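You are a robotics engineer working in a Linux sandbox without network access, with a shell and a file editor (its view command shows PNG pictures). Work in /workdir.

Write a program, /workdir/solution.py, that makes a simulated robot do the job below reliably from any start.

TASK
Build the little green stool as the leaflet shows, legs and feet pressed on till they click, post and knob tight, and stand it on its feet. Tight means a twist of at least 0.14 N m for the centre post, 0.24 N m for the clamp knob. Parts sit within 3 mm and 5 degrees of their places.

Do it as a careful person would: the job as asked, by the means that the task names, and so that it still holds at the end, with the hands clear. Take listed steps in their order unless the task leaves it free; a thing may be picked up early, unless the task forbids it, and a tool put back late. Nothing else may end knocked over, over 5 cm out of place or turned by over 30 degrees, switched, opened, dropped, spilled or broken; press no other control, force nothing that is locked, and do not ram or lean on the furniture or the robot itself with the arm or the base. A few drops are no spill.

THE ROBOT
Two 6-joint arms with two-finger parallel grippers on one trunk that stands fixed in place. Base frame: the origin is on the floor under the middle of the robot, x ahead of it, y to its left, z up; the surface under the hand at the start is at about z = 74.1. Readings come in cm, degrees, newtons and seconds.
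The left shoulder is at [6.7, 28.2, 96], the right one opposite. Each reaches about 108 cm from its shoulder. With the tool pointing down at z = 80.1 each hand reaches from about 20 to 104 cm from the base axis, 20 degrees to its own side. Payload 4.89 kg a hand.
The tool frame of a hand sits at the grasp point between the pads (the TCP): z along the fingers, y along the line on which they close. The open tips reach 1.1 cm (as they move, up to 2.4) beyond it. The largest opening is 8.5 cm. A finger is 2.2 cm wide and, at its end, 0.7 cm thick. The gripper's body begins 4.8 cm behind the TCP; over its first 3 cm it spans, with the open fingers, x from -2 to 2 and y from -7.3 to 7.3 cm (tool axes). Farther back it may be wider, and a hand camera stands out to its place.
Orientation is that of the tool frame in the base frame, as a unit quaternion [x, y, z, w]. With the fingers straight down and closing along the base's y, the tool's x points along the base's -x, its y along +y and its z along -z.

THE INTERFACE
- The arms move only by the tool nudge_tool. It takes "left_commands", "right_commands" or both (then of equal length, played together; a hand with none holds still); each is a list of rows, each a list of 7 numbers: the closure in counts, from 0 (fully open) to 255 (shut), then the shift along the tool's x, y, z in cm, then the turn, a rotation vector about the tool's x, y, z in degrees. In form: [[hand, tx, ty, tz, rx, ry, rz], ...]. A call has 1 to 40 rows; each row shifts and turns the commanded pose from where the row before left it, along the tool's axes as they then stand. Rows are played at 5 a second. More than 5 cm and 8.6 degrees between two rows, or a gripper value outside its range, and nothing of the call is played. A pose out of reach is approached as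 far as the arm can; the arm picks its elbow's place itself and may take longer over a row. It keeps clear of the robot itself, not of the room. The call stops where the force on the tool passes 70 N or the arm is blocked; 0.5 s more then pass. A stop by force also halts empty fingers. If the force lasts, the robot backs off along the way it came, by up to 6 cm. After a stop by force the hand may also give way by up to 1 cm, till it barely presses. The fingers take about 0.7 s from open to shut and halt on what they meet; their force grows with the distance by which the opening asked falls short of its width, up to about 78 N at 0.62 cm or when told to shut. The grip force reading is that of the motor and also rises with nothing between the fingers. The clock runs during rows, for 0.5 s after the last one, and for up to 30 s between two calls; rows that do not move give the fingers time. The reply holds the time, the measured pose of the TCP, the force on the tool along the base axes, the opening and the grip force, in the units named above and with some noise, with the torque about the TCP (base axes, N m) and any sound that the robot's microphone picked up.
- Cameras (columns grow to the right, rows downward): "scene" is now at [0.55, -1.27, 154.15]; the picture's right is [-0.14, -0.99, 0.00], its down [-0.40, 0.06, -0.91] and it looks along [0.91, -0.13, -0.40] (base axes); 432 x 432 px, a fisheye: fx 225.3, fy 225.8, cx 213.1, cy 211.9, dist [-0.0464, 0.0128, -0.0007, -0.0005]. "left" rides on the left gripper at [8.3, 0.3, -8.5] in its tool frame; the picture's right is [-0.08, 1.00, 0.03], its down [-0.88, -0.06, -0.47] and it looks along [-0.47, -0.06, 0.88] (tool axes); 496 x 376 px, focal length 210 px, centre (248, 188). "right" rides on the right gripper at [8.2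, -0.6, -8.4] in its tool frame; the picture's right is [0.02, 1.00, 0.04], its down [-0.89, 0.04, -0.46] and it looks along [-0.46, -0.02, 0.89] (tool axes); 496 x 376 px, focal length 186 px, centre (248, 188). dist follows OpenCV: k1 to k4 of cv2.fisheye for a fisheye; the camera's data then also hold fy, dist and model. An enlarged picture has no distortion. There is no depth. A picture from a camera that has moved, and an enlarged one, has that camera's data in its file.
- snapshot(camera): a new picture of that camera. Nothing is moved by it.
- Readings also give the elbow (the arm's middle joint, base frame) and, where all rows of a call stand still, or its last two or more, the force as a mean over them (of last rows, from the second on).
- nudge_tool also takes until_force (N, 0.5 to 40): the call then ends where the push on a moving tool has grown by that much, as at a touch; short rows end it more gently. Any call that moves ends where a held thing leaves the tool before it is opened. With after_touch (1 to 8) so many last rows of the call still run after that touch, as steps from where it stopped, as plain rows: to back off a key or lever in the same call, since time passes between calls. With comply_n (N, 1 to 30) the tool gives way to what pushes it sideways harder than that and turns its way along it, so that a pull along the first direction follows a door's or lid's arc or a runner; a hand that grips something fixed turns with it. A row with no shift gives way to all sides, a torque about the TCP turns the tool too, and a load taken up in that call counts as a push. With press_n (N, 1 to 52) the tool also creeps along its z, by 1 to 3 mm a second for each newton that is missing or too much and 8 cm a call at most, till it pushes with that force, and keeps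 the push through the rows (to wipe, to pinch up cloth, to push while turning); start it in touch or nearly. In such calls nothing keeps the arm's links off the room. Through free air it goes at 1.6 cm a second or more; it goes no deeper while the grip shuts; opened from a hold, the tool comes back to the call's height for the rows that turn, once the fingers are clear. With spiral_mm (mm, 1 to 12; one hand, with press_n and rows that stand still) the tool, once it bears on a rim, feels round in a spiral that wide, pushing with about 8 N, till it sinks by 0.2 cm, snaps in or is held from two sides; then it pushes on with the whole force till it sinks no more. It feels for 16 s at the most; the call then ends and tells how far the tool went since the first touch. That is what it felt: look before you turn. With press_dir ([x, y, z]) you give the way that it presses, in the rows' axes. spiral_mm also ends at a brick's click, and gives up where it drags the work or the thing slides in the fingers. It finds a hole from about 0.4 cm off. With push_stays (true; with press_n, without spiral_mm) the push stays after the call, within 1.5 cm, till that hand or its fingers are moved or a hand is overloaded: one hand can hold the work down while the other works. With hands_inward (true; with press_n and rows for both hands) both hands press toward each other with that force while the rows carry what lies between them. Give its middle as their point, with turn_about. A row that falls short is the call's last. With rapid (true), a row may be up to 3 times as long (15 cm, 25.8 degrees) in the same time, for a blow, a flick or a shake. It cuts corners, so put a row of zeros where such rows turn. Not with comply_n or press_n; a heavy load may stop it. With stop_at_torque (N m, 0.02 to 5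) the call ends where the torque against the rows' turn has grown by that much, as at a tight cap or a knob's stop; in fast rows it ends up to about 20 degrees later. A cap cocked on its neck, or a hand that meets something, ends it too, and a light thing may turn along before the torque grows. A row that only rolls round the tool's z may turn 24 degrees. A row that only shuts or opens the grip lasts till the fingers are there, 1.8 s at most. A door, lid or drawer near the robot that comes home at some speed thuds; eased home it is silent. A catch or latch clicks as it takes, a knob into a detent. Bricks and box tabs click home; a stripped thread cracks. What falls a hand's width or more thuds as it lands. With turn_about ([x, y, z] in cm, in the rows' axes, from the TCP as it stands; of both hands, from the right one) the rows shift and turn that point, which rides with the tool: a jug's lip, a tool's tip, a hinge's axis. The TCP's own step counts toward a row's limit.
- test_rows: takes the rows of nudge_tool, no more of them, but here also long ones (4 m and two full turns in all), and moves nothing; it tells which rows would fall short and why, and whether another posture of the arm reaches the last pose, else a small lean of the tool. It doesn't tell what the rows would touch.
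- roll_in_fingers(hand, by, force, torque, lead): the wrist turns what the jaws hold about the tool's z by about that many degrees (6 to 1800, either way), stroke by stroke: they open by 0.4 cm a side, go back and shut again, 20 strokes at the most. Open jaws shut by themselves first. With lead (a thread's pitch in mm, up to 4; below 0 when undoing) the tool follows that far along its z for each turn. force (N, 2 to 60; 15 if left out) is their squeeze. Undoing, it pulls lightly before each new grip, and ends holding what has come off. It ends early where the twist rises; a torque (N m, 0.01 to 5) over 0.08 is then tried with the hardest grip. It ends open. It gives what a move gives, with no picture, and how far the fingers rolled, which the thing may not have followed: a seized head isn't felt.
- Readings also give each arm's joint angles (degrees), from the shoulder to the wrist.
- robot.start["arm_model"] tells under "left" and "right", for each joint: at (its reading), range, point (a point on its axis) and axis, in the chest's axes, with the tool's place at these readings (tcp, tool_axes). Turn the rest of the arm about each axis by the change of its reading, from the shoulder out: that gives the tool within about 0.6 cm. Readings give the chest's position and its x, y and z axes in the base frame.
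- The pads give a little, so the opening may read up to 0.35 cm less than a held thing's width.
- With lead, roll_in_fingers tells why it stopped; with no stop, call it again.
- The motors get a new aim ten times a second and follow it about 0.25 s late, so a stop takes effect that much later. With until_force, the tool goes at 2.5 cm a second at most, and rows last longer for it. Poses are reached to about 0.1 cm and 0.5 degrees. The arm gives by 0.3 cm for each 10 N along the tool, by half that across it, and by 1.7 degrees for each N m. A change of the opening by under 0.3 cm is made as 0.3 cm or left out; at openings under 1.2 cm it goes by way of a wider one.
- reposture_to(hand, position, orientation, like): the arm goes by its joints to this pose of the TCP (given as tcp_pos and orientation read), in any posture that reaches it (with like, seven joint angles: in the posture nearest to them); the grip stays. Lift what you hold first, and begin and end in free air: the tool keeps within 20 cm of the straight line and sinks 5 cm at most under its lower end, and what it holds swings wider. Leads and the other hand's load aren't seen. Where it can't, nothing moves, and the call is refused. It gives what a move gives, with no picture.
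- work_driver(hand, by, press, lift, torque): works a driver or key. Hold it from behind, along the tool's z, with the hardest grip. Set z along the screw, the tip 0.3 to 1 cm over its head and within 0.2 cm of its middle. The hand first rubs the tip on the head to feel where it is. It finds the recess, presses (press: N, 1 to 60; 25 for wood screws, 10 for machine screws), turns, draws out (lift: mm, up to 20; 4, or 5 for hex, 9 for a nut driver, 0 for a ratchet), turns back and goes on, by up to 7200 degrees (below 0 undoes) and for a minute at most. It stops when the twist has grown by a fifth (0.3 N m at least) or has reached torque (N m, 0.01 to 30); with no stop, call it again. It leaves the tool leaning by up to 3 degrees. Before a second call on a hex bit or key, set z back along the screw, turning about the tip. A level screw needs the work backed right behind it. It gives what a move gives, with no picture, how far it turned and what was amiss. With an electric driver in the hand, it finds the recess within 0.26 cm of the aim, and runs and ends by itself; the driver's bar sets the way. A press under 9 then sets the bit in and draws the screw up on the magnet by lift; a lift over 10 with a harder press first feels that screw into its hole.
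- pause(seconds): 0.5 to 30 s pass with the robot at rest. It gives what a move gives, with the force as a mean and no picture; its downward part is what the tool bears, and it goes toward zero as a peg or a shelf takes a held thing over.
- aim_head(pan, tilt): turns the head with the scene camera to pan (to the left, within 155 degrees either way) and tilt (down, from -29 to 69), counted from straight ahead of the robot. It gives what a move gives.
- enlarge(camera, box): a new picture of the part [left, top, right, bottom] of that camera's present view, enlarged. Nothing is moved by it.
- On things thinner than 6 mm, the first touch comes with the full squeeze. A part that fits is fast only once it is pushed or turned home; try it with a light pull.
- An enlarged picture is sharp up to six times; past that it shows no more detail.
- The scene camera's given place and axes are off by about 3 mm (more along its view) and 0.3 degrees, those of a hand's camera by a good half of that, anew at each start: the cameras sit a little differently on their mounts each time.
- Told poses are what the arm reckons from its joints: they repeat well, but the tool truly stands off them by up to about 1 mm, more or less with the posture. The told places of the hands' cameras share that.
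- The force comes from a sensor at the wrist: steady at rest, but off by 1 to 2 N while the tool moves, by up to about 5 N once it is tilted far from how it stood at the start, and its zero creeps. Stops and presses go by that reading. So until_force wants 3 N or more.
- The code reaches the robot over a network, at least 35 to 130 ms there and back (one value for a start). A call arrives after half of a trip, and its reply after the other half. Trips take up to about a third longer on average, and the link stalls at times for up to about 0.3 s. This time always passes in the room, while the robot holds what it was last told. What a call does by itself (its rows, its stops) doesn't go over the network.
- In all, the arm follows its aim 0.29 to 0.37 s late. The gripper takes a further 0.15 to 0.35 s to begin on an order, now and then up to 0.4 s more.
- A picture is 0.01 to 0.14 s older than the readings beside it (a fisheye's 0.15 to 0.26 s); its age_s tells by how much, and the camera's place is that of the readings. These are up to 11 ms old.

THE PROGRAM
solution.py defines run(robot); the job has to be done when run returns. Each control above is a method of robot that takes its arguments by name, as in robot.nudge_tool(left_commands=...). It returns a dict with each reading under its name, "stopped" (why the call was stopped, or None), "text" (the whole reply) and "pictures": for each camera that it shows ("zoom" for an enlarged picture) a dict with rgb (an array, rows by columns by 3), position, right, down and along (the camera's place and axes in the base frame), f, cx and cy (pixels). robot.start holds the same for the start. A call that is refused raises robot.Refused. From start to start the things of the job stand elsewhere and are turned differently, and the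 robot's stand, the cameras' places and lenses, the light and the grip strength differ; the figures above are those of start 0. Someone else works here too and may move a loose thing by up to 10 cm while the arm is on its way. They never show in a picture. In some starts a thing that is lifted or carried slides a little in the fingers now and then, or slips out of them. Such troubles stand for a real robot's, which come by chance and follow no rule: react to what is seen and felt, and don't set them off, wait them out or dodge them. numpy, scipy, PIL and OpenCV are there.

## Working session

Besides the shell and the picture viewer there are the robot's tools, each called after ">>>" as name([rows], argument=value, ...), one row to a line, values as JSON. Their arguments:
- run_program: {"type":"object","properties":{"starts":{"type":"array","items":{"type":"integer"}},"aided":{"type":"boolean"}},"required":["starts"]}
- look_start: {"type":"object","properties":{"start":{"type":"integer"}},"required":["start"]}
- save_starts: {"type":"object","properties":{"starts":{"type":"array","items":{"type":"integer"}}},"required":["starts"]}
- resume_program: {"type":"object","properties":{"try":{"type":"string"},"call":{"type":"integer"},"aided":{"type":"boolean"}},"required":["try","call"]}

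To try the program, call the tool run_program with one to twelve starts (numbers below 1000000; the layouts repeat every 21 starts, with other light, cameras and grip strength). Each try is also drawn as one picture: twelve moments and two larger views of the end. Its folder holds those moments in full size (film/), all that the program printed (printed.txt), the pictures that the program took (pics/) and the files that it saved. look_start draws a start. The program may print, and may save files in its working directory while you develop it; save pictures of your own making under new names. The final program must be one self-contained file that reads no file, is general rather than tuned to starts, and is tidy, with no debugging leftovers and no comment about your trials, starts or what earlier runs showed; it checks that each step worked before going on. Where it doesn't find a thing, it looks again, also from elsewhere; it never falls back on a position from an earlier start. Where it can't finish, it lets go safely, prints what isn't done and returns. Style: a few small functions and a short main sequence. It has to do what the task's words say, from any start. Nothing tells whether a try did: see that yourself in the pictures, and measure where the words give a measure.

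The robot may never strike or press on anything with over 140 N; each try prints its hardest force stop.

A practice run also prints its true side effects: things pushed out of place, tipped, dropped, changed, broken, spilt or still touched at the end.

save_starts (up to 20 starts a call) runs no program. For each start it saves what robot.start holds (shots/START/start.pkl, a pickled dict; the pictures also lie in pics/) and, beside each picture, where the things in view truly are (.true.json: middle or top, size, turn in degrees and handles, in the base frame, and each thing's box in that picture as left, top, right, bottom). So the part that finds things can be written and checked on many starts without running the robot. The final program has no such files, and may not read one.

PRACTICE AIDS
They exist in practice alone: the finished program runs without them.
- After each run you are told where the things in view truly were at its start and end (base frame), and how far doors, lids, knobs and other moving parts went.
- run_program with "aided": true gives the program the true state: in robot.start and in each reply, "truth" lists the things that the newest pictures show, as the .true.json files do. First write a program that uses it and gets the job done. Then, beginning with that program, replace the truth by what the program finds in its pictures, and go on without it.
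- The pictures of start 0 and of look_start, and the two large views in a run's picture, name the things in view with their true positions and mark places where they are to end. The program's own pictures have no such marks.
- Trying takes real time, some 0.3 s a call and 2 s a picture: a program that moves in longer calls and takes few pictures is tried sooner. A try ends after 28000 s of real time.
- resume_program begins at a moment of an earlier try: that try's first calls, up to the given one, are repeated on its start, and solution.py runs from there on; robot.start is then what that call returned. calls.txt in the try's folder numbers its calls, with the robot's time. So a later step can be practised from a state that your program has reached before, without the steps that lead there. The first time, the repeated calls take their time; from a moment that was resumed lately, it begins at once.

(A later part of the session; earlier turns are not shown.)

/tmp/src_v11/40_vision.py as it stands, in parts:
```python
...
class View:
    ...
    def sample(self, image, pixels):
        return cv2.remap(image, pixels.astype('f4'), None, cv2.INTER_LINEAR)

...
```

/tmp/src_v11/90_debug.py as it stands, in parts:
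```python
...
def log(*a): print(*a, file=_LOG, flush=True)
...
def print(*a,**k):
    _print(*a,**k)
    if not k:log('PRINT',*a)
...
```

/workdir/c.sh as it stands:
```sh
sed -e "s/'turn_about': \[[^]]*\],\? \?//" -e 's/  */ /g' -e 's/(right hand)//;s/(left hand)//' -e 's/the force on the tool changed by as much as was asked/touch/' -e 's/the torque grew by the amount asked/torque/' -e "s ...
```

>>> run_program(starts=[110,114,115,116,117,118,119,120,121,122,123,124])

```text
start 110: the program ran to its end; ended at 1141 s after 657 calls; force stops 0; side effects: none; picture: runs/057_start110/film.png
truly, at the start (base frame, cm): stool seat middle [83.2, 1.4, 75.5], turned 103.0 degrees; cross brace middle [85.8, -33.6, 75.6], turned 112.0 degrees; centre post middle [72.8, 31.9, 75.8], turned 10.0 degrees; stool leg middle [68.5, 26.0, 76.0], turned -54.0 degrees; stool leg middle [77.5, 50.9, 75.3], turned 92.0 degrees; stool leg middle [101.5, 32.3, 75.3], turned -156.0 degrees; stool leg middle [97.5, 49.0, 75.3], turned 46.0 degrees; clamp knob middle [71.0, -28.0, 75.5], turned -139.0 degrees; rubber foot middle [70.0, -20.6, 75.6], turned -100.0 degrees; rubber foot middle [71.5, -40.4, 75.6], turned 17.0 degrees; rubber foot middle [75.4, 18.3, 75.6], turned -162.0 degrees; rubber foot middle [73.1, -33.4, 75.6], turned 121.0 degrees; stool leg insert middle [78.9, 28.0, 75.3], turned -78.0 degrees; stool brace insert middle [80.2, -30.1, 74.5], turned -78.0 degrees
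truly, at the end (base frame, cm): stool seat middle [79.9, 1.9, 87.2], turned -176.0 degrees; cross brace middle [79.9, 1.9, 80.0], turned -176.0 degrees; stool leg middle [87.7, 8.3, 81.5], turned -82.0 degrees; stool leg middle [71.2, 7.1, 81.5], turned 98.0 degrees; stool leg middle [72.1, -4.5, 81.5], turned 38.0 degrees; rubber foot middle [87.7, 8.3, 74.8], turned 119.0 degrees; rubber foot middle [72.1, -4.5, 74.8], turned -14.0 degrees; rubber foot middle [71.2, 7.1, 74.8], turned -37.0 degrees
Mishap: the fingers met something beside the post.
Mishap: the fingers met something beside the post.
The stool is built and stands on its feet.

start 114: the program ran to its end; ended at 1163 s after 657 calls; force stops 0; side effects: none; picture: runs/057_start114/film.png
truly, at the start (base frame, cm): stool seat middle [81.9, -23.1, 76.2], turned -168.0 degrees; cross brace middle [83.4, -60.8, 76.3], turned -93.0 degrees; centre post middle [66.3, 17.1, 76.5], turned 40.0 degrees; stool leg middle [69.5, -3.3, 76.7], turned 167.0 degrees; stool leg middle [90.9, 0.0, 76.7], turned 130.0 degrees; stool leg middle [93.5, 10.2, 81.6], turned -3.0 degrees; stool leg middle [93.6, 17.6, 76.0], turned -57.0 degrees; clamp knob middle [65.1, -45.0, 76.1], turned -144.0 degrees; rubber foot middle [71.4, -39.1, 76.3], turned 93.0 degrees; rubber foot middle [60.1, -57.9, 76.3], turned -43.0 degrees; rubber foot middle [70.0, 7.3, 76.3], turned -24.0 degrees; rubber foot middle [57.8, -52.7, 76.0], turned 41.0 degrees; stool brace insert middle [74.7, -51.8, 75.1], turned -109.0 degrees; stool leg insert middle [76.9, 8.1, 76.0], turned -88.0 degrees
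truly, at the end (base frame, cm): stool seat middle [76.8, -18.4, 88.2], turned -166.0 degrees; cross brace middle [76.7, -18.4, 80.8], turned 14.0 degrees; stool leg middle [83.6, -10.7, 82.3], turned 32.0 degrees; stool leg middle [70.0, -26.2, 82.3], turned 54.0 degrees; stool leg middle [67.2, -14.7, 82.3], turned 59.0 degrees; rubber foot middle [67.2, -14.7, 75.5], turned 56.0 degrees; rubber foot middle [83.6, -10.7, 75.5], turned 72.0 degrees; rubber foot middle [70.0, -26.2, 75.5], turned -23.0 degrees
Mishap: the foot slipped out of the right hand.
Mishap: the foot slipped out of the right hand.
The stool is built and stands on its feet.

start 115: the program ran to its end; ended at 990 s after 572 calls; force stops 0; side effects: none; picture: runs/057_start115/film.png
truly, at the start (base frame, cm): stool seat middle [79.6, -22.9, 76.6], turned -164.0 degrees; cross brace middle [78.5, -57.7, 76.8], turned -121.0 degrees; centre post middle [74.3, 7.6, 77.0], turned -58.0 degrees; stool leg middle [74.0, 14.6, 82.6], turned -177.0 degrees; stool leg middle [93.9, -7.9, 76.3], turned -79.0 degrees; stool leg middle [88.4, 26.9, 76.3], turned 88.0 degrees; stool leg middle [98.0, 7.4, 76.3], turned 23.0 degrees; clamp knob middle [64.2, -2.0, 75.7], turned 28.0 degrees; rubber foot middle [66.8, -43.5, 76.7], turned 92.0 degrees; rubber foot middle [58.5, -61.9, 76.7], turned -55.0 degrees; rubber foot middle [59.2, -52.4, 76.7], turned 27.0 degrees; rubber foot middle [61.6, -41.1, 76.7], turned -45.0 degrees; stool brace insert middle [70.9, -55.1, 75.6], turned -107.0 degrees; stool leg insert middle [80.7, 6.9, 76.3], turned -88.0 degrees
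truly, at the end (base frame, cm): stool seat middle [76.9, -18.6, 88.2], turned 180.0 degrees; cross brace middle [76.9, -18.6, 81.0], turned 180.0 degrees; stool leg middle [68.7, -24.3, 82.5], turned 79.0 degrees; stool leg middle [68.8, -12.8, 82.5], turned 26.0 degrees; stool leg middle [85.1, -12.9, 82.5], turned 25.0 degrees; rubber foot middle [68.7, -24.3, 75.9], turned 76.0 degrees; rubber foot middle [85.1, -12.9, 75.9], turned 96.0 degrees; rubber foot middle [68.8, -12.8, 75.9], turned 130.0 degrees
The stool is built and stands on its feet.

start 116: the program ran to its end; ended at 1036 s after 594 calls; force stops 0; side effects: none; picture: runs/057_start116/film.png
truly, at the start (base frame, cm): stool seat middle [81.4, -0.5, 76.3], turned -80.0 degrees; cross brace middle [88.2, -38.2, 76.4], turned 160.0 degrees; centre post middle [69.5, 28.7, 76.6], turned 121.0 degrees; stool leg middle [69.8, 22.3, 76.8], turned -10.0 degrees; stool leg middle [70.8, 13.1, 76.0], turned -89.0 degrees; stool leg middle [102.0, 32.0, 76.0], turned -176.0 degrees; stool leg middle [105.1, 22.4, 76.0], turned -30.0 degrees; clamp knob middle [67.8, 37.4, 76.2], turned -25.0 degrees; rubber foot middle [65.7, -24.1, 76.3], turned 77.0 degrees; rubber foot middle [68.9, -42.7, 76.3], turned -175.0 degrees; rubber foot middle [68.0, -35.7, 76.3], turned -119.0 degrees; rubber foot middle [72.0, -24.9, 76.3], turned 125.0 degrees; stool leg insert middle [79.6, 29.2, 76.0], turned -85.0 degrees; stool brace insert middle [78.4, -30.2, 75.1], turned -78.0 degrees
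truly, at the end (base frame, cm): stool seat middle [79.0, -0.2, 88.7], turned -157.0 degrees; cross brace middle [79.0, -0.3, 81.0], turned -157.0 degrees; stool leg middle [84.6, 8.9, 82.6], turned -55.0 degrees; stool leg middle [68.6, 2.0, 82.6], turned -111.0 degrees; stool leg middle [73.5, -9.4, 82.6], turned 175.0 degrees; rubber foot middle [68.6, 2.0, 75.6], turned 126.0 degrees; rubber foot middle [84.6, 8.9, 75.6], turned 98.0 degrees; rubber foot middle [73.5, -9.4, 75.6], turned 42.0 degrees
The stool is built and stands on its feet.

start 117: the program ran to its end; ended at 1092 s after 603 calls; force stops 0; side effects: none; picture: runs/057_start117/film.png
truly, at the start (base frame, cm): stool seat middle [87.6, -3.9, 75.5], turned -4.0 degrees; cross brace middle [88.2, -34.6, 75.7], turned 139.0 degrees; centre post middle [86.9, 46.8, 75.0], turned 44.0 degrees; stool leg middle [74.7, 35.6, 75.9], turned 3.0 degrees; stool leg middle [75.0, 23.2, 75.9], turned 149.0 degrees; stool leg middle [103.9, 21.8, 75.2], turned -77.0 degrees; stool leg middle [101.3, 17.8, 80.6], turned -154.0 degrees; clamp knob middle [84.1, 14.1, 74.6], turned -98.0 degrees; rubber foot middle [74.6, -27.0, 75.6], turned 69.0 degrees; rubber foot middle [68.9, -42.0, 75.6], turned 82.0 degrees; rubber foot middle [64.6, -25.4, 75.6], turned 85.0 degrees; rubber foot middle [68.9, -37.4, 75.6], turned -169.0 degrees; stool leg insert middle [84.0, 27.5, 75.2], turned -106.0 degrees; stool brace insert middle [79.0, -31.7, 74.4], turned -84.0 degrees
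truly, at the end (base frame, cm): stool seat middle [80.0, 0.6, 86.9], turned -19.0 degrees; cross brace middle [80.0, 0.6, 79.8], turned -19.0 degrees; stool leg middle [89.5, 3.4, 81.3], turned -105.0 degrees; stool leg middle [85.8, -7.5, 81.3], turned -105.0 degrees; stool leg middle [74.1, 8.6, 81.3], turned -67.0 degrees; stool leg middle [70.4, -2.2, 81.3], turned -19.0 degrees; rubber foot middle [70.4, -2.2, 74.8], turned 177.0 degrees; rubber foot middle [89.5, 3.4, 74.8], turned 176.0 degrees; rubber foot middle [85.8, -7.5, 74.8], turned -88.0 degrees; rubber foot middle [74.1, 8.6, 74.8], turned -131.0 degrees
The stool is built and stands on its feet.

start 118: the program ran to its end; ended at 1090 s after 607 calls; force stops 0; side effects: none; picture: runs/057_start118/film.png
truly, at the start (base frame, cm): stool seat middle [87.5, -1.7, 75.1], turned -80.0 degrees; cross brace middle [94.7, -43.2, 75.2], turned 121.0 degrees; centre post middle [64.4, 30.5, 75.4], turned -19.0 degrees; stool leg middle [68.8, 37.7, 75.5], turned 44.0 degrees; stool leg middle [85.9, 12.6, 74.8], turned -89.0 degrees; stool leg middle [96.6, 24.7, 74.8], turned 100.0 degrees; stool leg middle [85.9, 22.1, 81.3], turned -61.0 degrees; clamp knob middle [69.4, 21.3, 75.0], turned 135.0 degrees; rubber foot middle [69.1, -26.3, 75.2], turned 145.0 degrees; rubber foot middle [77.4, -41.8, 75.2], turned 120.0 degrees; rubber foot middle [80.1, -29.5, 75.2], turned -5.0 degrees; rubber foot middle [71.9, -36.3, 75.2], turned -171.0 degrees; stool leg insert middle [76.9, 26.5, 74.8], turned -87.0 degrees; stool brace insert middle [85.7, -33.8, 74.0], turned -74.0 degrees
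truly, at the end (base frame, cm): stool seat middle [82.4, -0.9, 87.2], turned -21.0 degrees; cross brace middle [82.4, -0.9, 79.7], turned -21.0 degrees; stool leg middle [76.6, 7.8, 81.3], turned 102.0 degrees; stool leg middle [88.2, -9.6, 81.3], turned 5.0 degrees; stool leg middle [92.6, 1.6, 81.3], turned 106.0 degrees; stool leg middle [72.2, -3.5, 81.3], turned -124.0 degrees; rubber foot middle [88.2, -9.6, 74.4], turned -151.0 degrees; rubber foot middle [72.2, -3.5, 74.4], turned -47.0 degrees; rubber foot middle [76.6, 7.8, 74.4], turned -116.0 degrees; rubber foot middle [92.6, 1.6, 74.4], turned 62.0 degrees
Mishap: the leg slipped out of the left hand.
The stool is built and stands on its feet.

start 119: the program ran to its end; ended at 1075 s after 594 calls; force stops 0; side effects: none; picture: runs/057_start119/film.png
truly, at the start (base frame, cm): stool seat middle [87.5, 9.3, 76.2], turned -126.0 degrees; cross brace middle [86.7, -23.4, 76.2], turned 94.0 degrees; centre post middle [64.1, 44.4, 76.4], turned 180.0 degrees; stool leg middle [75.0, 28.3, 76.2], turned -144.0 degrees; stool leg middle [83.0, 51.4, 82.1], turned -48.0 degrees; stool leg middle [100.0, 39.5, 75.9], turned 135.0 degrees; stool leg middle [91.7, 54.2, 75.9], turned 117.0 degrees; clamp knob middle [74.5, -8.7, 76.1], turned 56.0 degrees; rubber foot middle [74.3, -28.5, 76.3], turned 5.0 degrees; rubber foot middle [73.8, -20.7, 76.3], turned -113.0 degrees; rubber foot middle [72.9, -14.4, 76.3], turned -162.0 degrees; rubber foot middle [67.3, 30.3, 76.2], turned 93.0 degrees; stool leg insert middle [77.7, 40.5, 75.9], turned -81.0 degrees; stool brace insert middle [83.4, -19.1, 75.1], turned -94.0 degrees
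truly, at the end (base frame, cm): stool seat middle [82.0, 11.9, 87.7], turned -152.0 degrees; cross brace middle [82.0, 11.8, 80.6], turned 28.0 degrees; stool leg middle [72.0, 13.1, 82.1], turned 131.0 degrees; stool leg middle [86.4, 20.8, 82.1], turned 62.0 degrees; stool leg middle [77.5, 2.9, 82.1], turned 119.0 degrees; rubber foot middle [72.0, 13.1, 75.5], turned -156.0 degrees; rubber foot middle [77.5, 2.9, 75.5], turned -39.0 degrees; rubber foot middle [91.9, 10.7, 75.5], turned -164.0 degrees; rubber foot middle [86.4, 20.8, 75.5], turned -80.0 degrees; desk fan vanes middle [45.3, -75.3, 121.9], turned to 0.0 degrees (shut 0.0, open 180.0); desk fan speed dial middle [45.0, -72.5, 100.1], turned to 0.0 degrees (shut 0.0, open 120.0)
truly, parts that move: desk fan vanes turns from 0 (shut) to 180 (open) degrees: 0 at the start, 0 to 0 on the way, 0 at the end; desk fan speed dial turns from 0 (shut) to 120 (open) degrees: 0 at the start, 0 to 0 on the way, 0 at the end
The stool is built and stands on its feet.

start 120: the program ran to its end; ended at 1022 s after 571 calls; force stops 0; side effects: none; picture: runs/057_start120/film.png
truly, at the start (base frame, cm): stool seat middle [85.7, -16.5, 75.5], turned -165.0 degrees; cross brace middle [89.8, -39.9, 75.6], turned -122.0 degrees; centre post middle [81.0, -6.6, 75.0], turned -85.0 degrees; stool leg middle [70.1, 19.4, 76.0], turned -74.0 degrees; stool leg middle [92.6, 34.7, 75.3], turned 77.0 degrees; stool leg middle [98.0, 7.1, 75.3], turned -119.0 degrees; stool leg middle [99.7, 16.5, 80.9], turned 103.0 degrees; clamp knob middle [74.0, -53.2, 75.4], turned -149.0 degrees; rubber foot middle [73.9, 12.3, 75.6], turned -16.0 degrees; rubber foot middle [72.2, -57.7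, 75.6], turned -106.0 degrees; rubber foot middle [71.8, -42.2, 75.6], turned -103.0 degrees; rubber foot middle [68.0, -43.8, 75.6], turned 0.0 degrees; stool leg insert middle [80.5, 13.2, 75.3], turned -85.0 degrees; stool brace insert middle [81.1, -46.5, 74.4], turned -86.0 degrees
truly, at the end (base frame, cm): stool seat middle [82.1, -14.0, 87.4], turned 162.0 degrees; cross brace middle [82.2, -14.0, 80.0], turned 162.0 degrees; stool leg middle [76.0, -5.8, 81.5], turned -14.0 degrees; stool leg middle [91.9, -11.0, 81.5], turned 38.0 degrees; stool leg middle [72.3, -17.0, 81.5], turned -146.0 degrees; stool leg middle [88.2, -22.2, 81.5], turned -122.0 degrees; rubber foot middle [72.3, -17.0, 74.8], turned -109.0 degrees; rubber foot middle [76.0, -5.8, 74.8], turned -102.0 degrees; rubber foot middle [88.2, -22.2, 74.8], turned -106.0 degrees; rubber foot middle [91.9, -11.0, 74.8], turned 71.0 degrees
Mishap: the left hand missed the leg.
The stool is built and stands on its feet.

start 121: the program ran to its end; ended at 1098 s after 610 calls; force stops 0; side effects: none; picture: runs/057_start121/film.png
truly, at the start (base frame, cm): stool seat middle [83.5, -4.9, 75.1], turned 86.0 degrees; cross brace middle [84.2, -43.9, 75.2], turned 172.0 degrees; centre post middle [77.6, 20.0, 75.3], turned 48.0 degrees; stool leg middle [74.4, 22.7, 75.6], turned 54.0 degrees; stool leg middle [76.3, 31.0, 75.6], turned 24.0 degrees; stool leg middle [100.4, 34.9, 74.8], turned -4.0 degrees; stool leg middle [101.3, 24.0, 74.8], turned -96.0 degrees; clamp knob middle [68.2, 23.8, 74.2], turned -22.0 degrees; rubber foot middle [67.3, -29.2, 75.2], turned 12.0 degrees; rubber foot middle [67.7, -47.1, 75.2], turned 93.0 degrees; rubber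 foot middle [69.4, -36.0, 75.2], turned 65.0 degrees; rubber foot middle [66.7, -39.7, 75.2], turned -133.0 degrees; stool brace insert middle [77.2, -38.8, 74.0], turned -96.0 degrees; stool leg insert middle [83.0, 22.5, 74.8], turned -95.0 degrees
truly, at the end (base frame, cm): stool seat middle [82.4, -7.0, 86.8], turned 149.0 degrees; cross brace middle [82.4, -7.1, 79.5], turned -31.0 degrees; stool leg middle [86.6, -16.2, 81.0], turned -117.0 degrees; stool leg middle [92.5, -6.2, 81.0], turned -117.0 degrees; stool leg middle [72.4, -7.8, 81.0], turned 50.0 degrees; stool leg middle [78.3, 2.2, 81.0], turned 74.0 degrees; rubber foot middle [86.6, -16.2, 74.4], turned -28.0 degrees; rubber foot middle [92.5, -6.2, 74.4], turned -28.0 degrees; rubber foot middle [78.3, 2.2, 74.4], turned -16.0 degrees; rubber foot middle [72.4, -7.8, 74.4], turned 178.0 degrees
The stool is built and stands on its feet.

start 122: the program ran to its end; ended at 1065 s after 631 calls; force stops 0; side effects: none; picture: runs/057_start122/film.png
truly, at the start (base frame, cm): stool seat middle [81.4, -22.6, 76.6], turned 6.0 degrees; cross brace middle [88.7, -65.0, 76.7], turned -155.0 degrees; centre post middle [72.4, 18.6, 76.9], turned 103.0 degrees; stool leg middle [80.4, 13.5, 77.1], turned -9.0 degrees; stool leg middle [75.3, -4.3, 76.9], turned -57.0 degrees; stool leg middle [101.4, 16.1, 76.3], turned 56.0 degrees; stool leg middle [103.3, 4.7, 76.3], turned 21.0 degrees; clamp knob middle [76.1, 7.1, 76.5], turned -60.0 degrees; rubber foot middle [69.3, -42.6, 75.9], turned -106.0 degrees; rubber foot middle [67.8, -59.2, 76.7], turned -88.0 degrees; rubber foot middle [77.0, -49.0, 76.7], turned 171.0 degrees; rubber foot middle [74.0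, -53.6, 76.7], turned 127.0 degrees; stool leg insert middle [83.5, 6.1, 76.3], turned -101.0 degrees; stool brace insert middle [81.3, -56.8, 75.4], turned -117.0 degrees
truly, at the end (base frame, cm): stool seat middle [77.7, -21.8, 88.7], turned 22.0 degrees; cross brace middle [77.7, -21.8, 81.2], turned -158.0 degrees; stool leg middle [83.4, -13.0, 82.8], turned -102.0 degrees; stool leg middle [72.0, -30.6, 82.8], turned -101.0 degrees; stool leg middle [67.5, -19.4, 82.8], turned 4.0 degrees; rubber foot middle [83.4, -13.0, 75.9], turned 63.0 degrees; rubber foot middle [67.5, -19.4, 75.9], turned -132.0 degrees; rubber foot middle [72.0, -30.6, 75.9], turned 66.0 degrees
Mishap: the seat was not felt where it was seen.
Mishap: the foot slipped out of the right hand.
The stool is built and stands on its feet.

start 123: the program ran to its end; ended at 1127 s after 629 calls; force stops 0; side effects: none; picture: runs/057_start123/film.png
truly, at the start (base frame, cm): stool seat middle [88.4, -10.0, 76.6], turned -180.0 degrees; cross brace middle [88.2, -39.7, 76.3], turned -166.0 degrees; centre post middle [79.6, 33.6, 76.0], turned 156.0 degrees; stool leg middle [93.0, 34.2, 76.3], turned 85.0 degrees; stool leg middle [74.0, 23.9, 77.1], turned 146.0 degrees; stool leg middle [102.6, 30.9, 76.3], turned -100.0 degrees; stool leg middle [105.4, 16.7, 76.3], turned 55.0 degrees; clamp knob middle [73.0, 14.3, 76.4], turned -94.0 degrees; rubber foot middle [68.0, -26.8, 76.6], turned -160.0 degrees; rubber foot middle [66.7, -47.8, 76.6], turned 147.0 degrees; rubber foot middle [70.6, -33.9, 76.6], turned 94.0 degrees; rubber foot middle [65.5, -38.9, 76.6], turned 149.0 degrees; stool brace insert middle [77.7, -38.4, 75.4], turned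 -95.0 degrees
truly, at the end (base frame, cm): stool seat middle [83.8, -8.4, 88.8], turned -171.0 degrees; cross brace middle [83.7, -8.4, 81.2], turned -171.0 degrees; stool leg middle [74.3, -3.7, 82.8], turned 110.0 degrees; stool leg middle [76.1, -15.7, 82.8], turned 116.0 degrees; stool leg middle [91.4, -1.1, 82.8], turned -94.0 degrees; rubber foot middle [76.1, -15.7, 75.8], turned -59.0 degrees; rubber foot middle [91.4, -1.1, 75.8], turned -99.0 degrees; rubber foot middle [74.3, -3.7, 75.8], turned 20.0 degrees
Mishap: the foot slipped out of the right hand.
The stool is built and stands on its feet.

start 124: the program ran to its end; ended at 1310 s after 732 calls; force stops 0; side effects: none; picture: runs/057_start124/film.png
truly, at the start (base frame, cm): stool seat middle [87.8, -5.3, 75.9], turned -109.0 degrees; cross brace middle [87.0, -34.5, 75.8], turned -20.0 degrees; centre post middle [75.4, 22.9, 76.1], turned -52.0 degrees; stool leg middle [85.9, 30.2, 82.2], turned 153.0 degrees; stool leg middle [84.0, 35.8, 76.4], turned -177.0 degrees; stool leg middle [105.8, 25.2, 75.6], turned -106.0 degrees; stool leg middle [102.7, 32.6, 81.4], turned -146.0 degrees; clamp knob middle [89.1, 14.6, 75.7], turned 178.0 degrees; rubber foot middle [73.3, -24.9, 75.9], turned 84.0 degrees; rubber foot middle [67.1, -41.1, 75.9], turned 74.0 degrees; rubber foot middle [72.0, -30.1, 75.9], turned 117.0 degrees; rubber foot middle [70.2, -34.9, 75.9], turned 66.0 degrees; stool brace insert middle [80.5, -36.2, 74.7], turned -104.0 degrees; stool leg insert middle [85.5, 25.3, 75.6], turned -89.0 degrees
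truly, at the end (base frame, cm): stool seat middle [86.3, -5.1, 88.2], turned -158.0 degrees; cross brace middle [86.3, -5.1, 80.5], turned 22.0 degrees; stool leg middle [92.0, 3.9, 82.1], turned -131.0 degrees; stool leg middle [76.0, -2.7, 82.1], turned 124.0 degrees; stool leg middle [80.6, -14.0, 82.1], turned 172.0 degrees; rubber foot middle [92.0, 3.9, 75.1], turned 53.0 degrees; rubber foot middle [76.0, -2.7, 75.1], turned 126.0 degrees; rubber foot middle [80.6, -14.0, 75.1], turned 37.0 degrees
Mishap: the post did not go on.
The stool is built and stands on its feet.
```

```bash
cd /workdir && for d in runs/056_start104 runs/056_start109 runs/057_start114 runs/057_start122 runs/057_start123; do echo $d; grep -B12 "Mishap: the foot slipped" $d/log.txt | grep -v "enlarge\|snapshot" | sh c.sh 130 | tail -n 22; done
```

```text
runs/056_start104
SEEN foot [ 66.76 -42.21 75.74] ax[-0.02 -0.01 1. ] q0.95 q2 0.96 hole 0.04 -1.00
GRASP right foot [ 66.73 -42.23 77.25] [ 0.02 0.01 -1. ] w5.2 held [0. 0. 2.63]
 #458 t809 R2 [66.6, -42.33, 84.74] F[1.4, 0.6, 0.3] Mz-0.01 op5.2/0 q7=-13
 #459 t810 R3 [66.59, -42.24, 80.96] F[1.2, 0.1, 0.0] Mz0.01 op5.2/0 q7=-13
 #460 t813 {until_force: 5} R10 [66.79, -42.25, 77.27] F[0.4, 0.3, 0.1] Mz0.01 op5.2/0 q7=-13
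 #461 t814 R1 [66.78, -42.25, 77.27] F[0.8, 0.9, 0.3] Mz0.0 op3.6/0 q7=-13
 #462 t816 R1 [66.8, -42.2, 77.29] F[0.9, 0.5, 0.7] Mz0.01 op3.2/3 q7=-13
 #463 t816 R1 [66.8, -42.2, 77.29] F[0.6, 0.6, 1.1] Mz0.01 op3.2/3 q7=-13
 #464 t818 R1 [66.76, -42.19, 77.18] F[0.7, 0.5, 0.5] Mz0.0 op3.15/12 q7=-13 stopped in row 1 : the held thing left the tool
 #465 t820 R1 [66.76, -42.19, 77.22] F[0.4, 0.5, 0.7] Mz0.02 op3.08/9 q7=-13 stopped in row 1 : the held thing left the tool
 #466 FAILED [47.93, 32.89, 120.03] 0.0 26.7 [66.74, -42.18, 81.24] 3.05 0.0
PRINT Mishap: the foot slipped out of the right hand.
runs/056_start109
SEEN foot [ 72.16 -29.89 75.02] ax[0.04 0. 1. ] q0.96 q2 0.96 hole 0.03 -1.00
GRASP right foot [ 72.22 -29.88 76.53] [-0.04 -0. -1. ] w5.2 held [-0. -0. 2.6]
 #536 t947 R2 [72.47, -29.84, 84.05] F[-0.5, 0.6, -0.5] Mz0.01 op5.15/0 q7=-1
 #537 t948 R3 [72.43, -29.85, 80.23] F[-0.4, 0.2, 0.0] Mz0.02 op5.15/0 q7=-1
 #538 t951 {until_force: 5} R10 [72.14, -29.87, 76.51] F[-0.3, 0.1, -0.1] Mz0.03 op5.15/0 q7=-1
 #539 t952 R1 [72.14, -29.87, 76.51] F[-0.1, 0.2, -0.1] Mz0.03 op3.56/0 q7=-1
 #540 t954 R1 [72.14, -29.87, 76.54] F[-0.2, 0.0, 0.4] Mz0.02 op3.04/5 q7=-1
 #541 t955 R1 [72.14, -29.87, 76.54] F[-0.2, 0.0, 0.3] Mz0.03 op3.04/4 q7=-1
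 #542 t956 R1 [72.14, -29.87, 76.49] F[0.1, -0.4, 0.2] Mz0.02 op2.81/18 q7=-1 stopped in row 1 : the held thing left the tool
 #543 t958 R1 [72.13, -29.87, 76.51] F[0.0, -0.4, 0.3] Mz0.03 op2.92/17 q7=-1 stopped in row 1 : the held thing left the tool
 #544 FAILED [48.0, 32.99, 120.04] 0.0 57.3 [72.12, -29.87, 79.23] 2.76 0.8
PRINT Mishap: the foot slipped out of the right hand.
runs/057_start114
 #451 t814 R1 [57.36, -52.58, 77.44] F[-0.2, 0.1, 0.8] Mz0.02 op3.56/0 q7=-7
 #452 t815 R1 [57.35, -52.58, 77.45] F[-0.3, -0.2, 1.1] Mz0.04 op3.16/3 q7=-7
 #453 t816 R1 [57.35, -52.58, 77.44] F[-0.1, 0.2, 0.9] Mz0.01 op3.21/3 q7=-7
 #454 t818 R1 [57.35, -52.58, 77.46] F[-0.5, 0.2, 1.2] Mz0.03 op3.0/8 q7=-7
 #455 t818 R1 [57.35, -52.58, 77.46] F[-0.4, 0.2, 1.0] Mz0.03 op3.0/8 q7=-7
 #456 t820 R5 [57.37, -52.57, 81.39] F[-0.5, 0.1, 0.1] Mz0.0 op3.0/8 q7=-7
LOAD foot [ 57.86 -52.76 79.82] ax[-0.29 0.1 0.95] q0.84 held [ 0.01 -0. 2.72] [ 0. 0. -1.]
== line_up real 882
 #459 FAILED [48.05, 32.97, 120.0] 4.07 0.0 [57.44, -52.56, 84.95] 2.72 0.1
PRINT Mishap: the foot slipped out of the right hand.
--
 #536 t936 {until_force: 5} R10 [65.06, -50.25, 77.58] F[-1.8, 2.8, 1.1] Mz0.34 op5.17/0 q7=-48
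 #537 t938 R1 [65.06, -50.25, 77.58] F[-2.3, 2.5, 1.0] Mz0.37 op3.56/0 q7=-48
 #538 t939 R1 [65.06, -50.25, 77.59] F[-1.9, 1.9, 1.2] Mz0.3 op3.21/3 q7=-48
 #539 t940 R1 [65.06, -50.25, 77.59] F[-1.9, 2.4, 0.9] Mz0.33 op3.21/3 q7=-48
 #540 t941 R1 [65.06, -50.24, 77.61] F[-2.1, 2.3, 2.0] Mz0.32 op3.0/8 q7=-48
 #541 t942 R1 [65.06, -50.24, 77.61] F[-2.0, 2.5, 2.2] Mz0.33 op3.0/8 q7=-48
 #542 t944 R5 [65.09, -50.23, 81.59] F[-2.2, 1.9, 0.5] Mz0.31 op3.0/8 q7=-48
LOAD foot [ 64.53 -50.98 80.62] ax[ 0.59 0.8 -0.08] q0.96 held [ 0.71 -0. 2.09] [-0.72 0. -0.7 ]
== set_down real 999
 #545 FAILED [47.85, 32.92, 120.11] 5.17 0.2 [66.25, -48.79, 91.37] 2.72 0.1
PRINT Mishap: the foot slipped out of the right hand.
runs/057_start122
 #450 t793 {until_force: 5} R10 [67.74, -59.27, 78.1] F[0.7, -0.2, -0.1] Mz0.0 op5.21/0 q7=92
 #451 t794 R1 [67.74, -59.27, 78.09] F[0.7, -0.4, -0.2] Mz0.0 op3.61/0 q7=92
 #452 t796 R1 [67.74, -59.27, 78.11] F[0.9, -0.1, 0.0] Mz-0.01 op3.19/4 q7=92
 #453 t796 R1 [67.74, -59.27, 78.11] F[1.0, -0.1, 0.3] Mz-0.01 op3.19/4 q7=92
 #454 t798 R1 [67.74, -59.27, 78.14] F[0.8, -0.3, -0.1] Mz0.0 op3.23/10 q7=92 stopped in row 1 : the held thing left the tool
 #455 t799 R1 [67.77, -59.3, 78.17] F[0.8, 0.0, 0.5] Mz-0.01 op2.96/11 q7=92
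 #456 t801 R5 [67.71, -59.27, 82.15] F[0.2, 0.3, -1.1] Mz-0.02 op2.96/10 q7=92
LOAD foot [ 67.67 -59.33 80.45] ax[0. 0. 1.] q0.82 held [-0.01 -0. 2.75] [-0. -0. -1.]
== line_up real 873
 #459 FAILED [47.94, 32.95, 119.93] 4.83 0.0 [67.77, -59.26, 84.02] 2.77 0.1
PRINT Mishap: the foot slipped out of the right hand.
runs/057_start123
SEEN foot [ 65.39 -38.94 76.71] ax[-0.01 -0.01 1. ] q0.95 q2 0.97 hole 0.04 -1.00
GRASP right foot [ 65.37 -38.95 78.23] [ 0.01 0.01 -1. ] w5.2 held [-0. -0. 2.65]
 #438 t803 R2 [65.24, -38.95, 85.76] F[0.7, 0.1, 0.0] Mz-0.02 op5.17/0 q7=-10
 #439 t804 R3 [65.26, -39.06, 81.93] F[-0.5, -0.9, 0.1] Mz0.0 op5.17/0 q7=-10
 #440 t807 {until_force: 5} R10 [65.41, -38.88, 78.19] F[-0.3, 0.1, 0.0] Mz-0.01 op5.17/0 q7=-10
 #441 t808 R1 [65.41, -38.89, 78.18] F[-0.1, 0.3, -0.3] Mz-0.01 op3.67/0 q7=-10
 #442 t810 R1 [65.41, -38.88, 78.21] F[-0.2, 0.0, 0.3] Mz0.0 op3.13/7 q7=-10
 #443 t810 R1 [65.41, -38.88, 78.21] F[-0.2, -0.4, 0.6] Mz-0.01 op3.13/6 q7=-10
 #444 t812 R1 [65.4, -38.88, 78.16] F[0.0, 0.6, 0.4] Mz-0.01 op3.04/15 q7=-10 stopped in row 1 : the held thing left the tool
 #445 t813 R1 [65.4, -38.88, 78.2] F[-0.2, 0.2, 0.6] Mz0.0 op3.08/14 q7=-10 stopped in row 1 : the held thing left the tool
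 #446 FAILED [47.93, 32.98, 119.97] 5.24 0.1 [65.43, -38.85, 82.2] 2.84 0.0
PRINT Mishap: the foot slipped out of the right hand.
```

```bash
cd /workdir && cat > st7.py <<'E'
import glob,re,sys,collections
rows=[]
for r in sorted(glob.glob(sys.argv[1])):
    L=open(r+'/log.txt').read().splitlines();i=0
    for i,l in enumerate(L):
        if l.startswith('SEEN foot'):
            seq=[];j=i+1;after=[];slip=None;started=False
            while j<len(L) and not L[j].startswith(('SEEN','== mount','HOME','== pick')):
                m=re.search(r'[RL](\d+) \[.*? op([\d.]+)/(\d+)',L[j])
                if 'until_force' in L[j] and not seq:started=True
                elif m and started and m[1]=='1' and not after:seq.append(f"{m[2]}/{m[3]}"+'!'*('left the tool' in L[j]))
                elif m and seq:after.append(f"{m[2]}/{m[3]}"+'!'*('left the tool' in L[j]))
                if 'slipped' in L[j]:slip=len(after);break
                if 'Mishap' in L[j]:break
                j+=1
            rows.append((r[5:],seq,after[:3],slip))
c=collections.Counter()
for r,seq,after,slip in rows:
    flag=any('!' in s for s in seq);c[flag,slip is not None]+=1
    if flag or slip is not None:print(r,' '.join(seq),'|',' '.join(after),'SLIP'*(slip is not None))
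print(c)
import random
for r,seq,after,slip in random.Random(1).sample(rows,14):print(r,' '.join(seq),'|',' '.join(after))
E
python st7.py 'runs/05[13567]_*'
```

```text
051_start71 3.46/0 3.04/4 3.04/3 2.85/20! 3.61/0! 2.85/9 2.85/9 | 2.85/10 2.85/9 3.19/39 
051_start71 3.46/0 3.04/4 3.04/4 2.85/20! 3.65/0! 2.85/10 2.85/10 | 2.85/10 2.85/10 3.19/41 
051_start72 3.52/0 3.12/3 3.12/4 2.92/11! 3.28/2! 2.84/8 2.84/8 | 2.84/8 2.84/8 3.32/62 
051_start72 3.56/0 3.12/3 3.12/3 2.92/10! 2.92/7! 2.92/7 2.92/6 2.92/6 | 2.92/7 2.92/7 3.32/51 
051_start72 3.6/0 3.16/4! 3.12/3 2.72/13 2.72/13 | 2.72/13 2.72/13 3.32/63 
051_start74 3.69/0 3.25/6 3.25/6 3.25/5! 3.04/16! 3.04/14 | 3.04/14 3.04/14 3.44/50 
051_start74 3.72/0 3.2/7 3.2/8 3.12/17! 3.04/14 3.04/13 | 3.04/14 3.04/13 3.35/33 
051_start74 3.76/0 3.2/6 3.2/7 3.28/4! 3.04/12! 3.28/4! 3.08/13! 3.08/12 | 3.08/12 3.08/11 3.44/49 
051_start76 3.64/0 3.18/3! 3.18/4 2.9/13 2.9/13 | 2.9/13 2.9/13 3.36/44 
051_start76 3.57/0 3.15/5 3.15/5 2.97/21! 2.97/22! |  SLIP
051_start77 3.43/0 3.04/5 3.04/5 2.99/6! 2.79/12 2.79/11 | 2.79/11 2.79/10 3.17/31 
051_start77 3.48/0 3.08/6! 3.04/4 2.75/11 2.75/12 | 2.75/12 2.75/12 3.19/37 
051_start78 3.57/0 3.16/2! 3.16/3 2.92/12 2.92/11 | 2.92/11 2.92/11 3.23/30 
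051_start78 3.6/0 3.16/5! 3.13/5 2.92/12 2.92/12 | 2.92/11 2.92/12 3.33/38 
051_start78 3.6/0 3.16/6! 3.13/5 2.96/4 2.92/11 2.92/11 | 2.92/11 2.92/11 3.33/39 
051_start79 3.52/0 3.12/1! 3.12/2 2.84/9 2.84/10 | 2.84/10 2.84/9 3.16/20 
051_start80 3.65/0 3.25/5 3.25/6 3.84/2 3.04/12! 3.04/12 | 3.04/13 3.04/12 3.36/43 
051_start80 3.65/0 3.25/4! 3.25/4 3.0/14 3.0/13 | 3.0/14 3.0/14 3.33/31 
053_start84 3.57/0 3.18/5 3.18/6 3.04/12 3.04/13 | 3.04/13 SLIP
053_start84 3.64/0 3.25/4! 3.18/4 3.01/12 3.01/12 | 3.01/12 3.01/12 3.29/22 
053_start86 3.6/0 2.96/5 2.96/6 2.29/32 2.99/6! 3.07/0! 2.93/8 2.93/8 | 2.93/7 SLIP
053_start88 3.53/0 3.16/4 3.16/4 3.11/4! 2.97/8 2.97/7 2.97/7 2.97/8 | 2.97/8 2.97/8 3.33/33 
053_start88 3.53/0 3.16/3 3.16/3 2.44/30 3.11/4! 2.44/30 3.08/16! 2.91/8 | 2.97/8 2.97/8 3.33/29 
053_start88 3.56/0 3.08/4 3.08/4 3.0/12! 2.91/9 | 2.91/8 2.91/9 3.33/30 
053_start88 3.53/0 3.16/3 3.16/3 2.44/32 3.11/2! 2.44/28 2.97/15! 2.88/10 | 2.88/10 2.88/10 3.33/31 
053_start89 3.56/0 3.0/7 3.0/7 3.16/10! 2.89/10 | 2.89/10 2.89/10 3.2/30 
053_start90 3.63/0 3.26/4! 3.18/3 3.03/9 3.03/9 | 3.03/9 3.03/9 3.29/16 
055_start100 3.48/0 3.04/3 3.04/4 2.79/9! 2.79/9 | 2.79/8 2.79/9 3.23/50 
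055_start85 3.51/0 3.16/5 3.16/6 3.13/18! 2.97/12! 2.97/12 | 2.97/12 2.97/12 3.32/46 
055_start87 3.6/0 2.84/27 3.2/1! 2.96/8 2.96/8 | 2.96/8 2.96/8 3.25/18 
055_start93 3.61/0 3.2/1! 3.2/2 2.99/8 2.99/8 | 2.99/8 2.99/8 3.31/26 
055_start94 3.48/0 2.92/7 2.92/7 2.8/20! 3.64/0! 2.64/14 3.12/12! | 2.76/10 2.76/9 3.24/56 
055_start94 3.44/0 3.0/4 3.0/2 3.12/2! 2.8/8 2.8/8 | 2.8/7 2.8/7 3.2/52 
055_start95 3.76/0 3.27/1! 3.27/2 3.07/7 3.07/7 3.07/7 3.07/7 3.07/8 | 3.07/8 3.07/8 3.37/18 
055_start97 3.67/0 3.23/2! 3.23/3 2.83/14 2.83/14 | 2.83/14 2.83/14 3.36/54 
056_start101 3.64/0 3.2/4! 3.2/4 3.04/9 3.04/9 | 3.04/9 3.04/9 3.37/27 
056_start102 3.68/0 3.24/5! 3.2/4 3.04/18! 3.28/9! 3.08/14! 2.96/13 | 2.96/12 2.96/13 3.4/56 
056_start104 3.6/0 3.2/3 3.2/3 3.15/12! 3.08/9! |  SLIP
056_start104 3.65/0 3.08/3 3.08/3 2.48/20 3.15/8! 2.95/6! 2.92/6 2.92/7 | 2.92/6 2.92/6 3.33/21 
056_start104 3.6/0 3.2/2 3.2/2 3.15/11! 3.0/6 3.0/6 3.0/6 3.0/5 | 3.0/5 3.0/5 3.33/21 
056_start104 3.6/0 3.2/2 3.2/2 2.48/22 3.12/2! 3.05/13! 2.95/5 2.95/6 | 2.95/6 2.95/6 3.35/21 
056_start105 3.61/0 3.15/2 3.15/3 3.0/6! 3.04/12! 2.89/8 2.89/8 | 2.89/8 2.89/8 3.23/24 
056_start105 3.57/0 3.15/2 3.15/3 2.96/18! 2.93/13! 3.0/9! 2.89/8 | 2.89/8 2.89/8 3.31/33 
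056_start106 3.6/0 3.16/5! 3.16/5 2.79/20 2.79/20 | 2.79/21 2.79/20 
056_start106 3.6/0 3.2/4! 3.2/4 2.96/13 2.96/12 | 2.96/12 2.96/13 3.33/53 
056_start108 3.6/0 3.13/4 3.13/4 2.87/18! 3.6/2! 2.92/10 2.92/11 | 2.92/10 2.92/10 3.28/42 
056_start108 3.55/0 3.16/4 3.16/4 3.13/6! 2.99/22! 2.99/0! 2.84/14 2.84/14 | 2.84/15 2.84/15 3.32/51 
056_start109 3.52/0 2.99/6 2.99/5 2.92/10! 2.83/9! | 2.88/8 2.88/8 
056_start109 3.52/0 3.13/2! 3.13/3 3.36/2! 2.88/8 2.88/8 | 2.88/8 2.88/8 3.31/48 
056_start109 3.56/0 3.04/5 3.04/4 2.81/18! 2.92/17! |  SLIP
056_start109 3.52/0 3.08/4 3.08/4 2.88/7! 2.88/8 2.88/8 | 2.88/7 2.88/8 3.31/48 
056_start113 3.52/0 2.92/7 2.92/7 3.04/19! 2.84/9 2.84/9 | 2.84/9 2.84/10 3.12/28 
057_start110 3.52/0 2.91/6 2.91/6 2.85/12! 2.85/9 2.85/8 | 2.85/8 2.85/8 3.17/28 
057_start114 3.56/0 3.16/3 3.21/3 3.0/8 3.0/8 | 3.0/8 SLIP
057_start114 3.56/0 3.21/3 3.21/3 3.0/8 3.0/8 | 3.0/8 SLIP
057_start117 3.48/0 3.04/4! 2.99/4 2.79/10 2.79/10 | 2.79/10 2.79/10 3.17/26 
057_start117 3.48/0 3.04/5! 2.99/5 2.84/10 2.84/11 | 2.84/10 2.84/10 3.17/27 
057_start120 3.53/0 3.11/4 3.11/4 2.9/7! 2.83/11 2.83/10 | 2.83/10 2.83/10 3.25/30 
057_start120 3.57/0 3.15/4! 3.11/3! 2.87/8 2.87/8 | 2.87/9 2.87/9 3.25/26 
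057_start121 3.51/0 2.59/25 3.13/2! 2.89/8 2.89/9 | 2.89/8 2.89/8 3.21/20 
057_start122 3.61/0 3.19/4 3.19/4 3.23/10! 2.96/11 | 2.96/10 SLIP
057_start122 3.65/0 3.99/2! 3.23/3 2.96/11 2.96/11 | 2.96/11 2.96/11 3.27/27 
057_start123 3.67/0 3.13/7 3.13/6 3.04/15! 3.08/14! |  SLIP
057_start123 3.67/0 3.08/7 3.08/7 2.92/16! 2.92/16! | 2.92/12 2.92/13 3.4/46 
057_start124 3.64/0 3.25/3 3.25/3 3.08/10! 3.04/8! | 3.04/7 3.04/7 3.4/29 
057_start124 3.67/0 3.25/3 3.25/3 2.99/7! 2.99/8 2.99/8 | 2.99/8 2.99/8 3.43/31 
Counter({(False, False): 174, (True, False): 57, (True, True): 6, (False, True): 3})
051_start80 3.65/0 3.25/5 3.25/6 3.84/2 3.04/12! 3.04/12 | 3.04/13 3.04/12 3.36/43
056_start102 3.64/0 3.24/5 3.24/4 2.88/17 2.88/17 | 2.88/16 2.88/17 3.4/52
057_start119 3.49/0 3.09/4 3.09/3 2.88/11 2.88/11 | 2.88/11 2.88/11 3.15/22
057_start116 3.72/0 3.32/3 3.32/3 3.12/10 3.12/10 | 3.12/10 3.12/10 3.4/26
057_start114 3.51/0 3.16/4 3.16/4 3.0/9 3.0/9 | 3.0/9 3.0/9 3.0/9
051_start76 3.6/0 3.18/4 3.18/4 2.9/14 2.9/14 | 2.9/14 2.9/14 3.36/47
053_start86 3.51/0 3.13/4 3.13/3 2.84/9 2.84/10 | 2.84/9 2.84/9 2.84/9
051_start79 3.48/0 3.12/3 3.12/2 2.92/8 2.92/8 | 2.92/8 2.92/8 3.2/17
055_start96 3.49/0 2.92/6 2.92/6 2.77/10 2.77/10 | 2.77/10 2.77/9 3.13/33
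057_start114 3.56/0 3.21/3 3.21/3 3.0/8 3.0/8 | 3.0/8
055_start93 3.61/0 3.13/5 3.13/5 2.97/10 2.97/10 | 2.97/10 2.97/10 3.36/29
055_start95 3.76/0 3.27/1! 3.27/2 3.07/7 3.07/7 3.07/7 3.07/7 3.07/8 | 3.07/8 3.07/8 3.37/18
056_start108 3.55/0 3.16/4 3.16/4 2.84/15 2.84/15 | 2.84/15 2.84/15 3.28/41
055_start84 3.57/0 3.25/3 3.25/4 3.04/11 3.04/11 | 3.04/12 3.04/10 3.29/21
```

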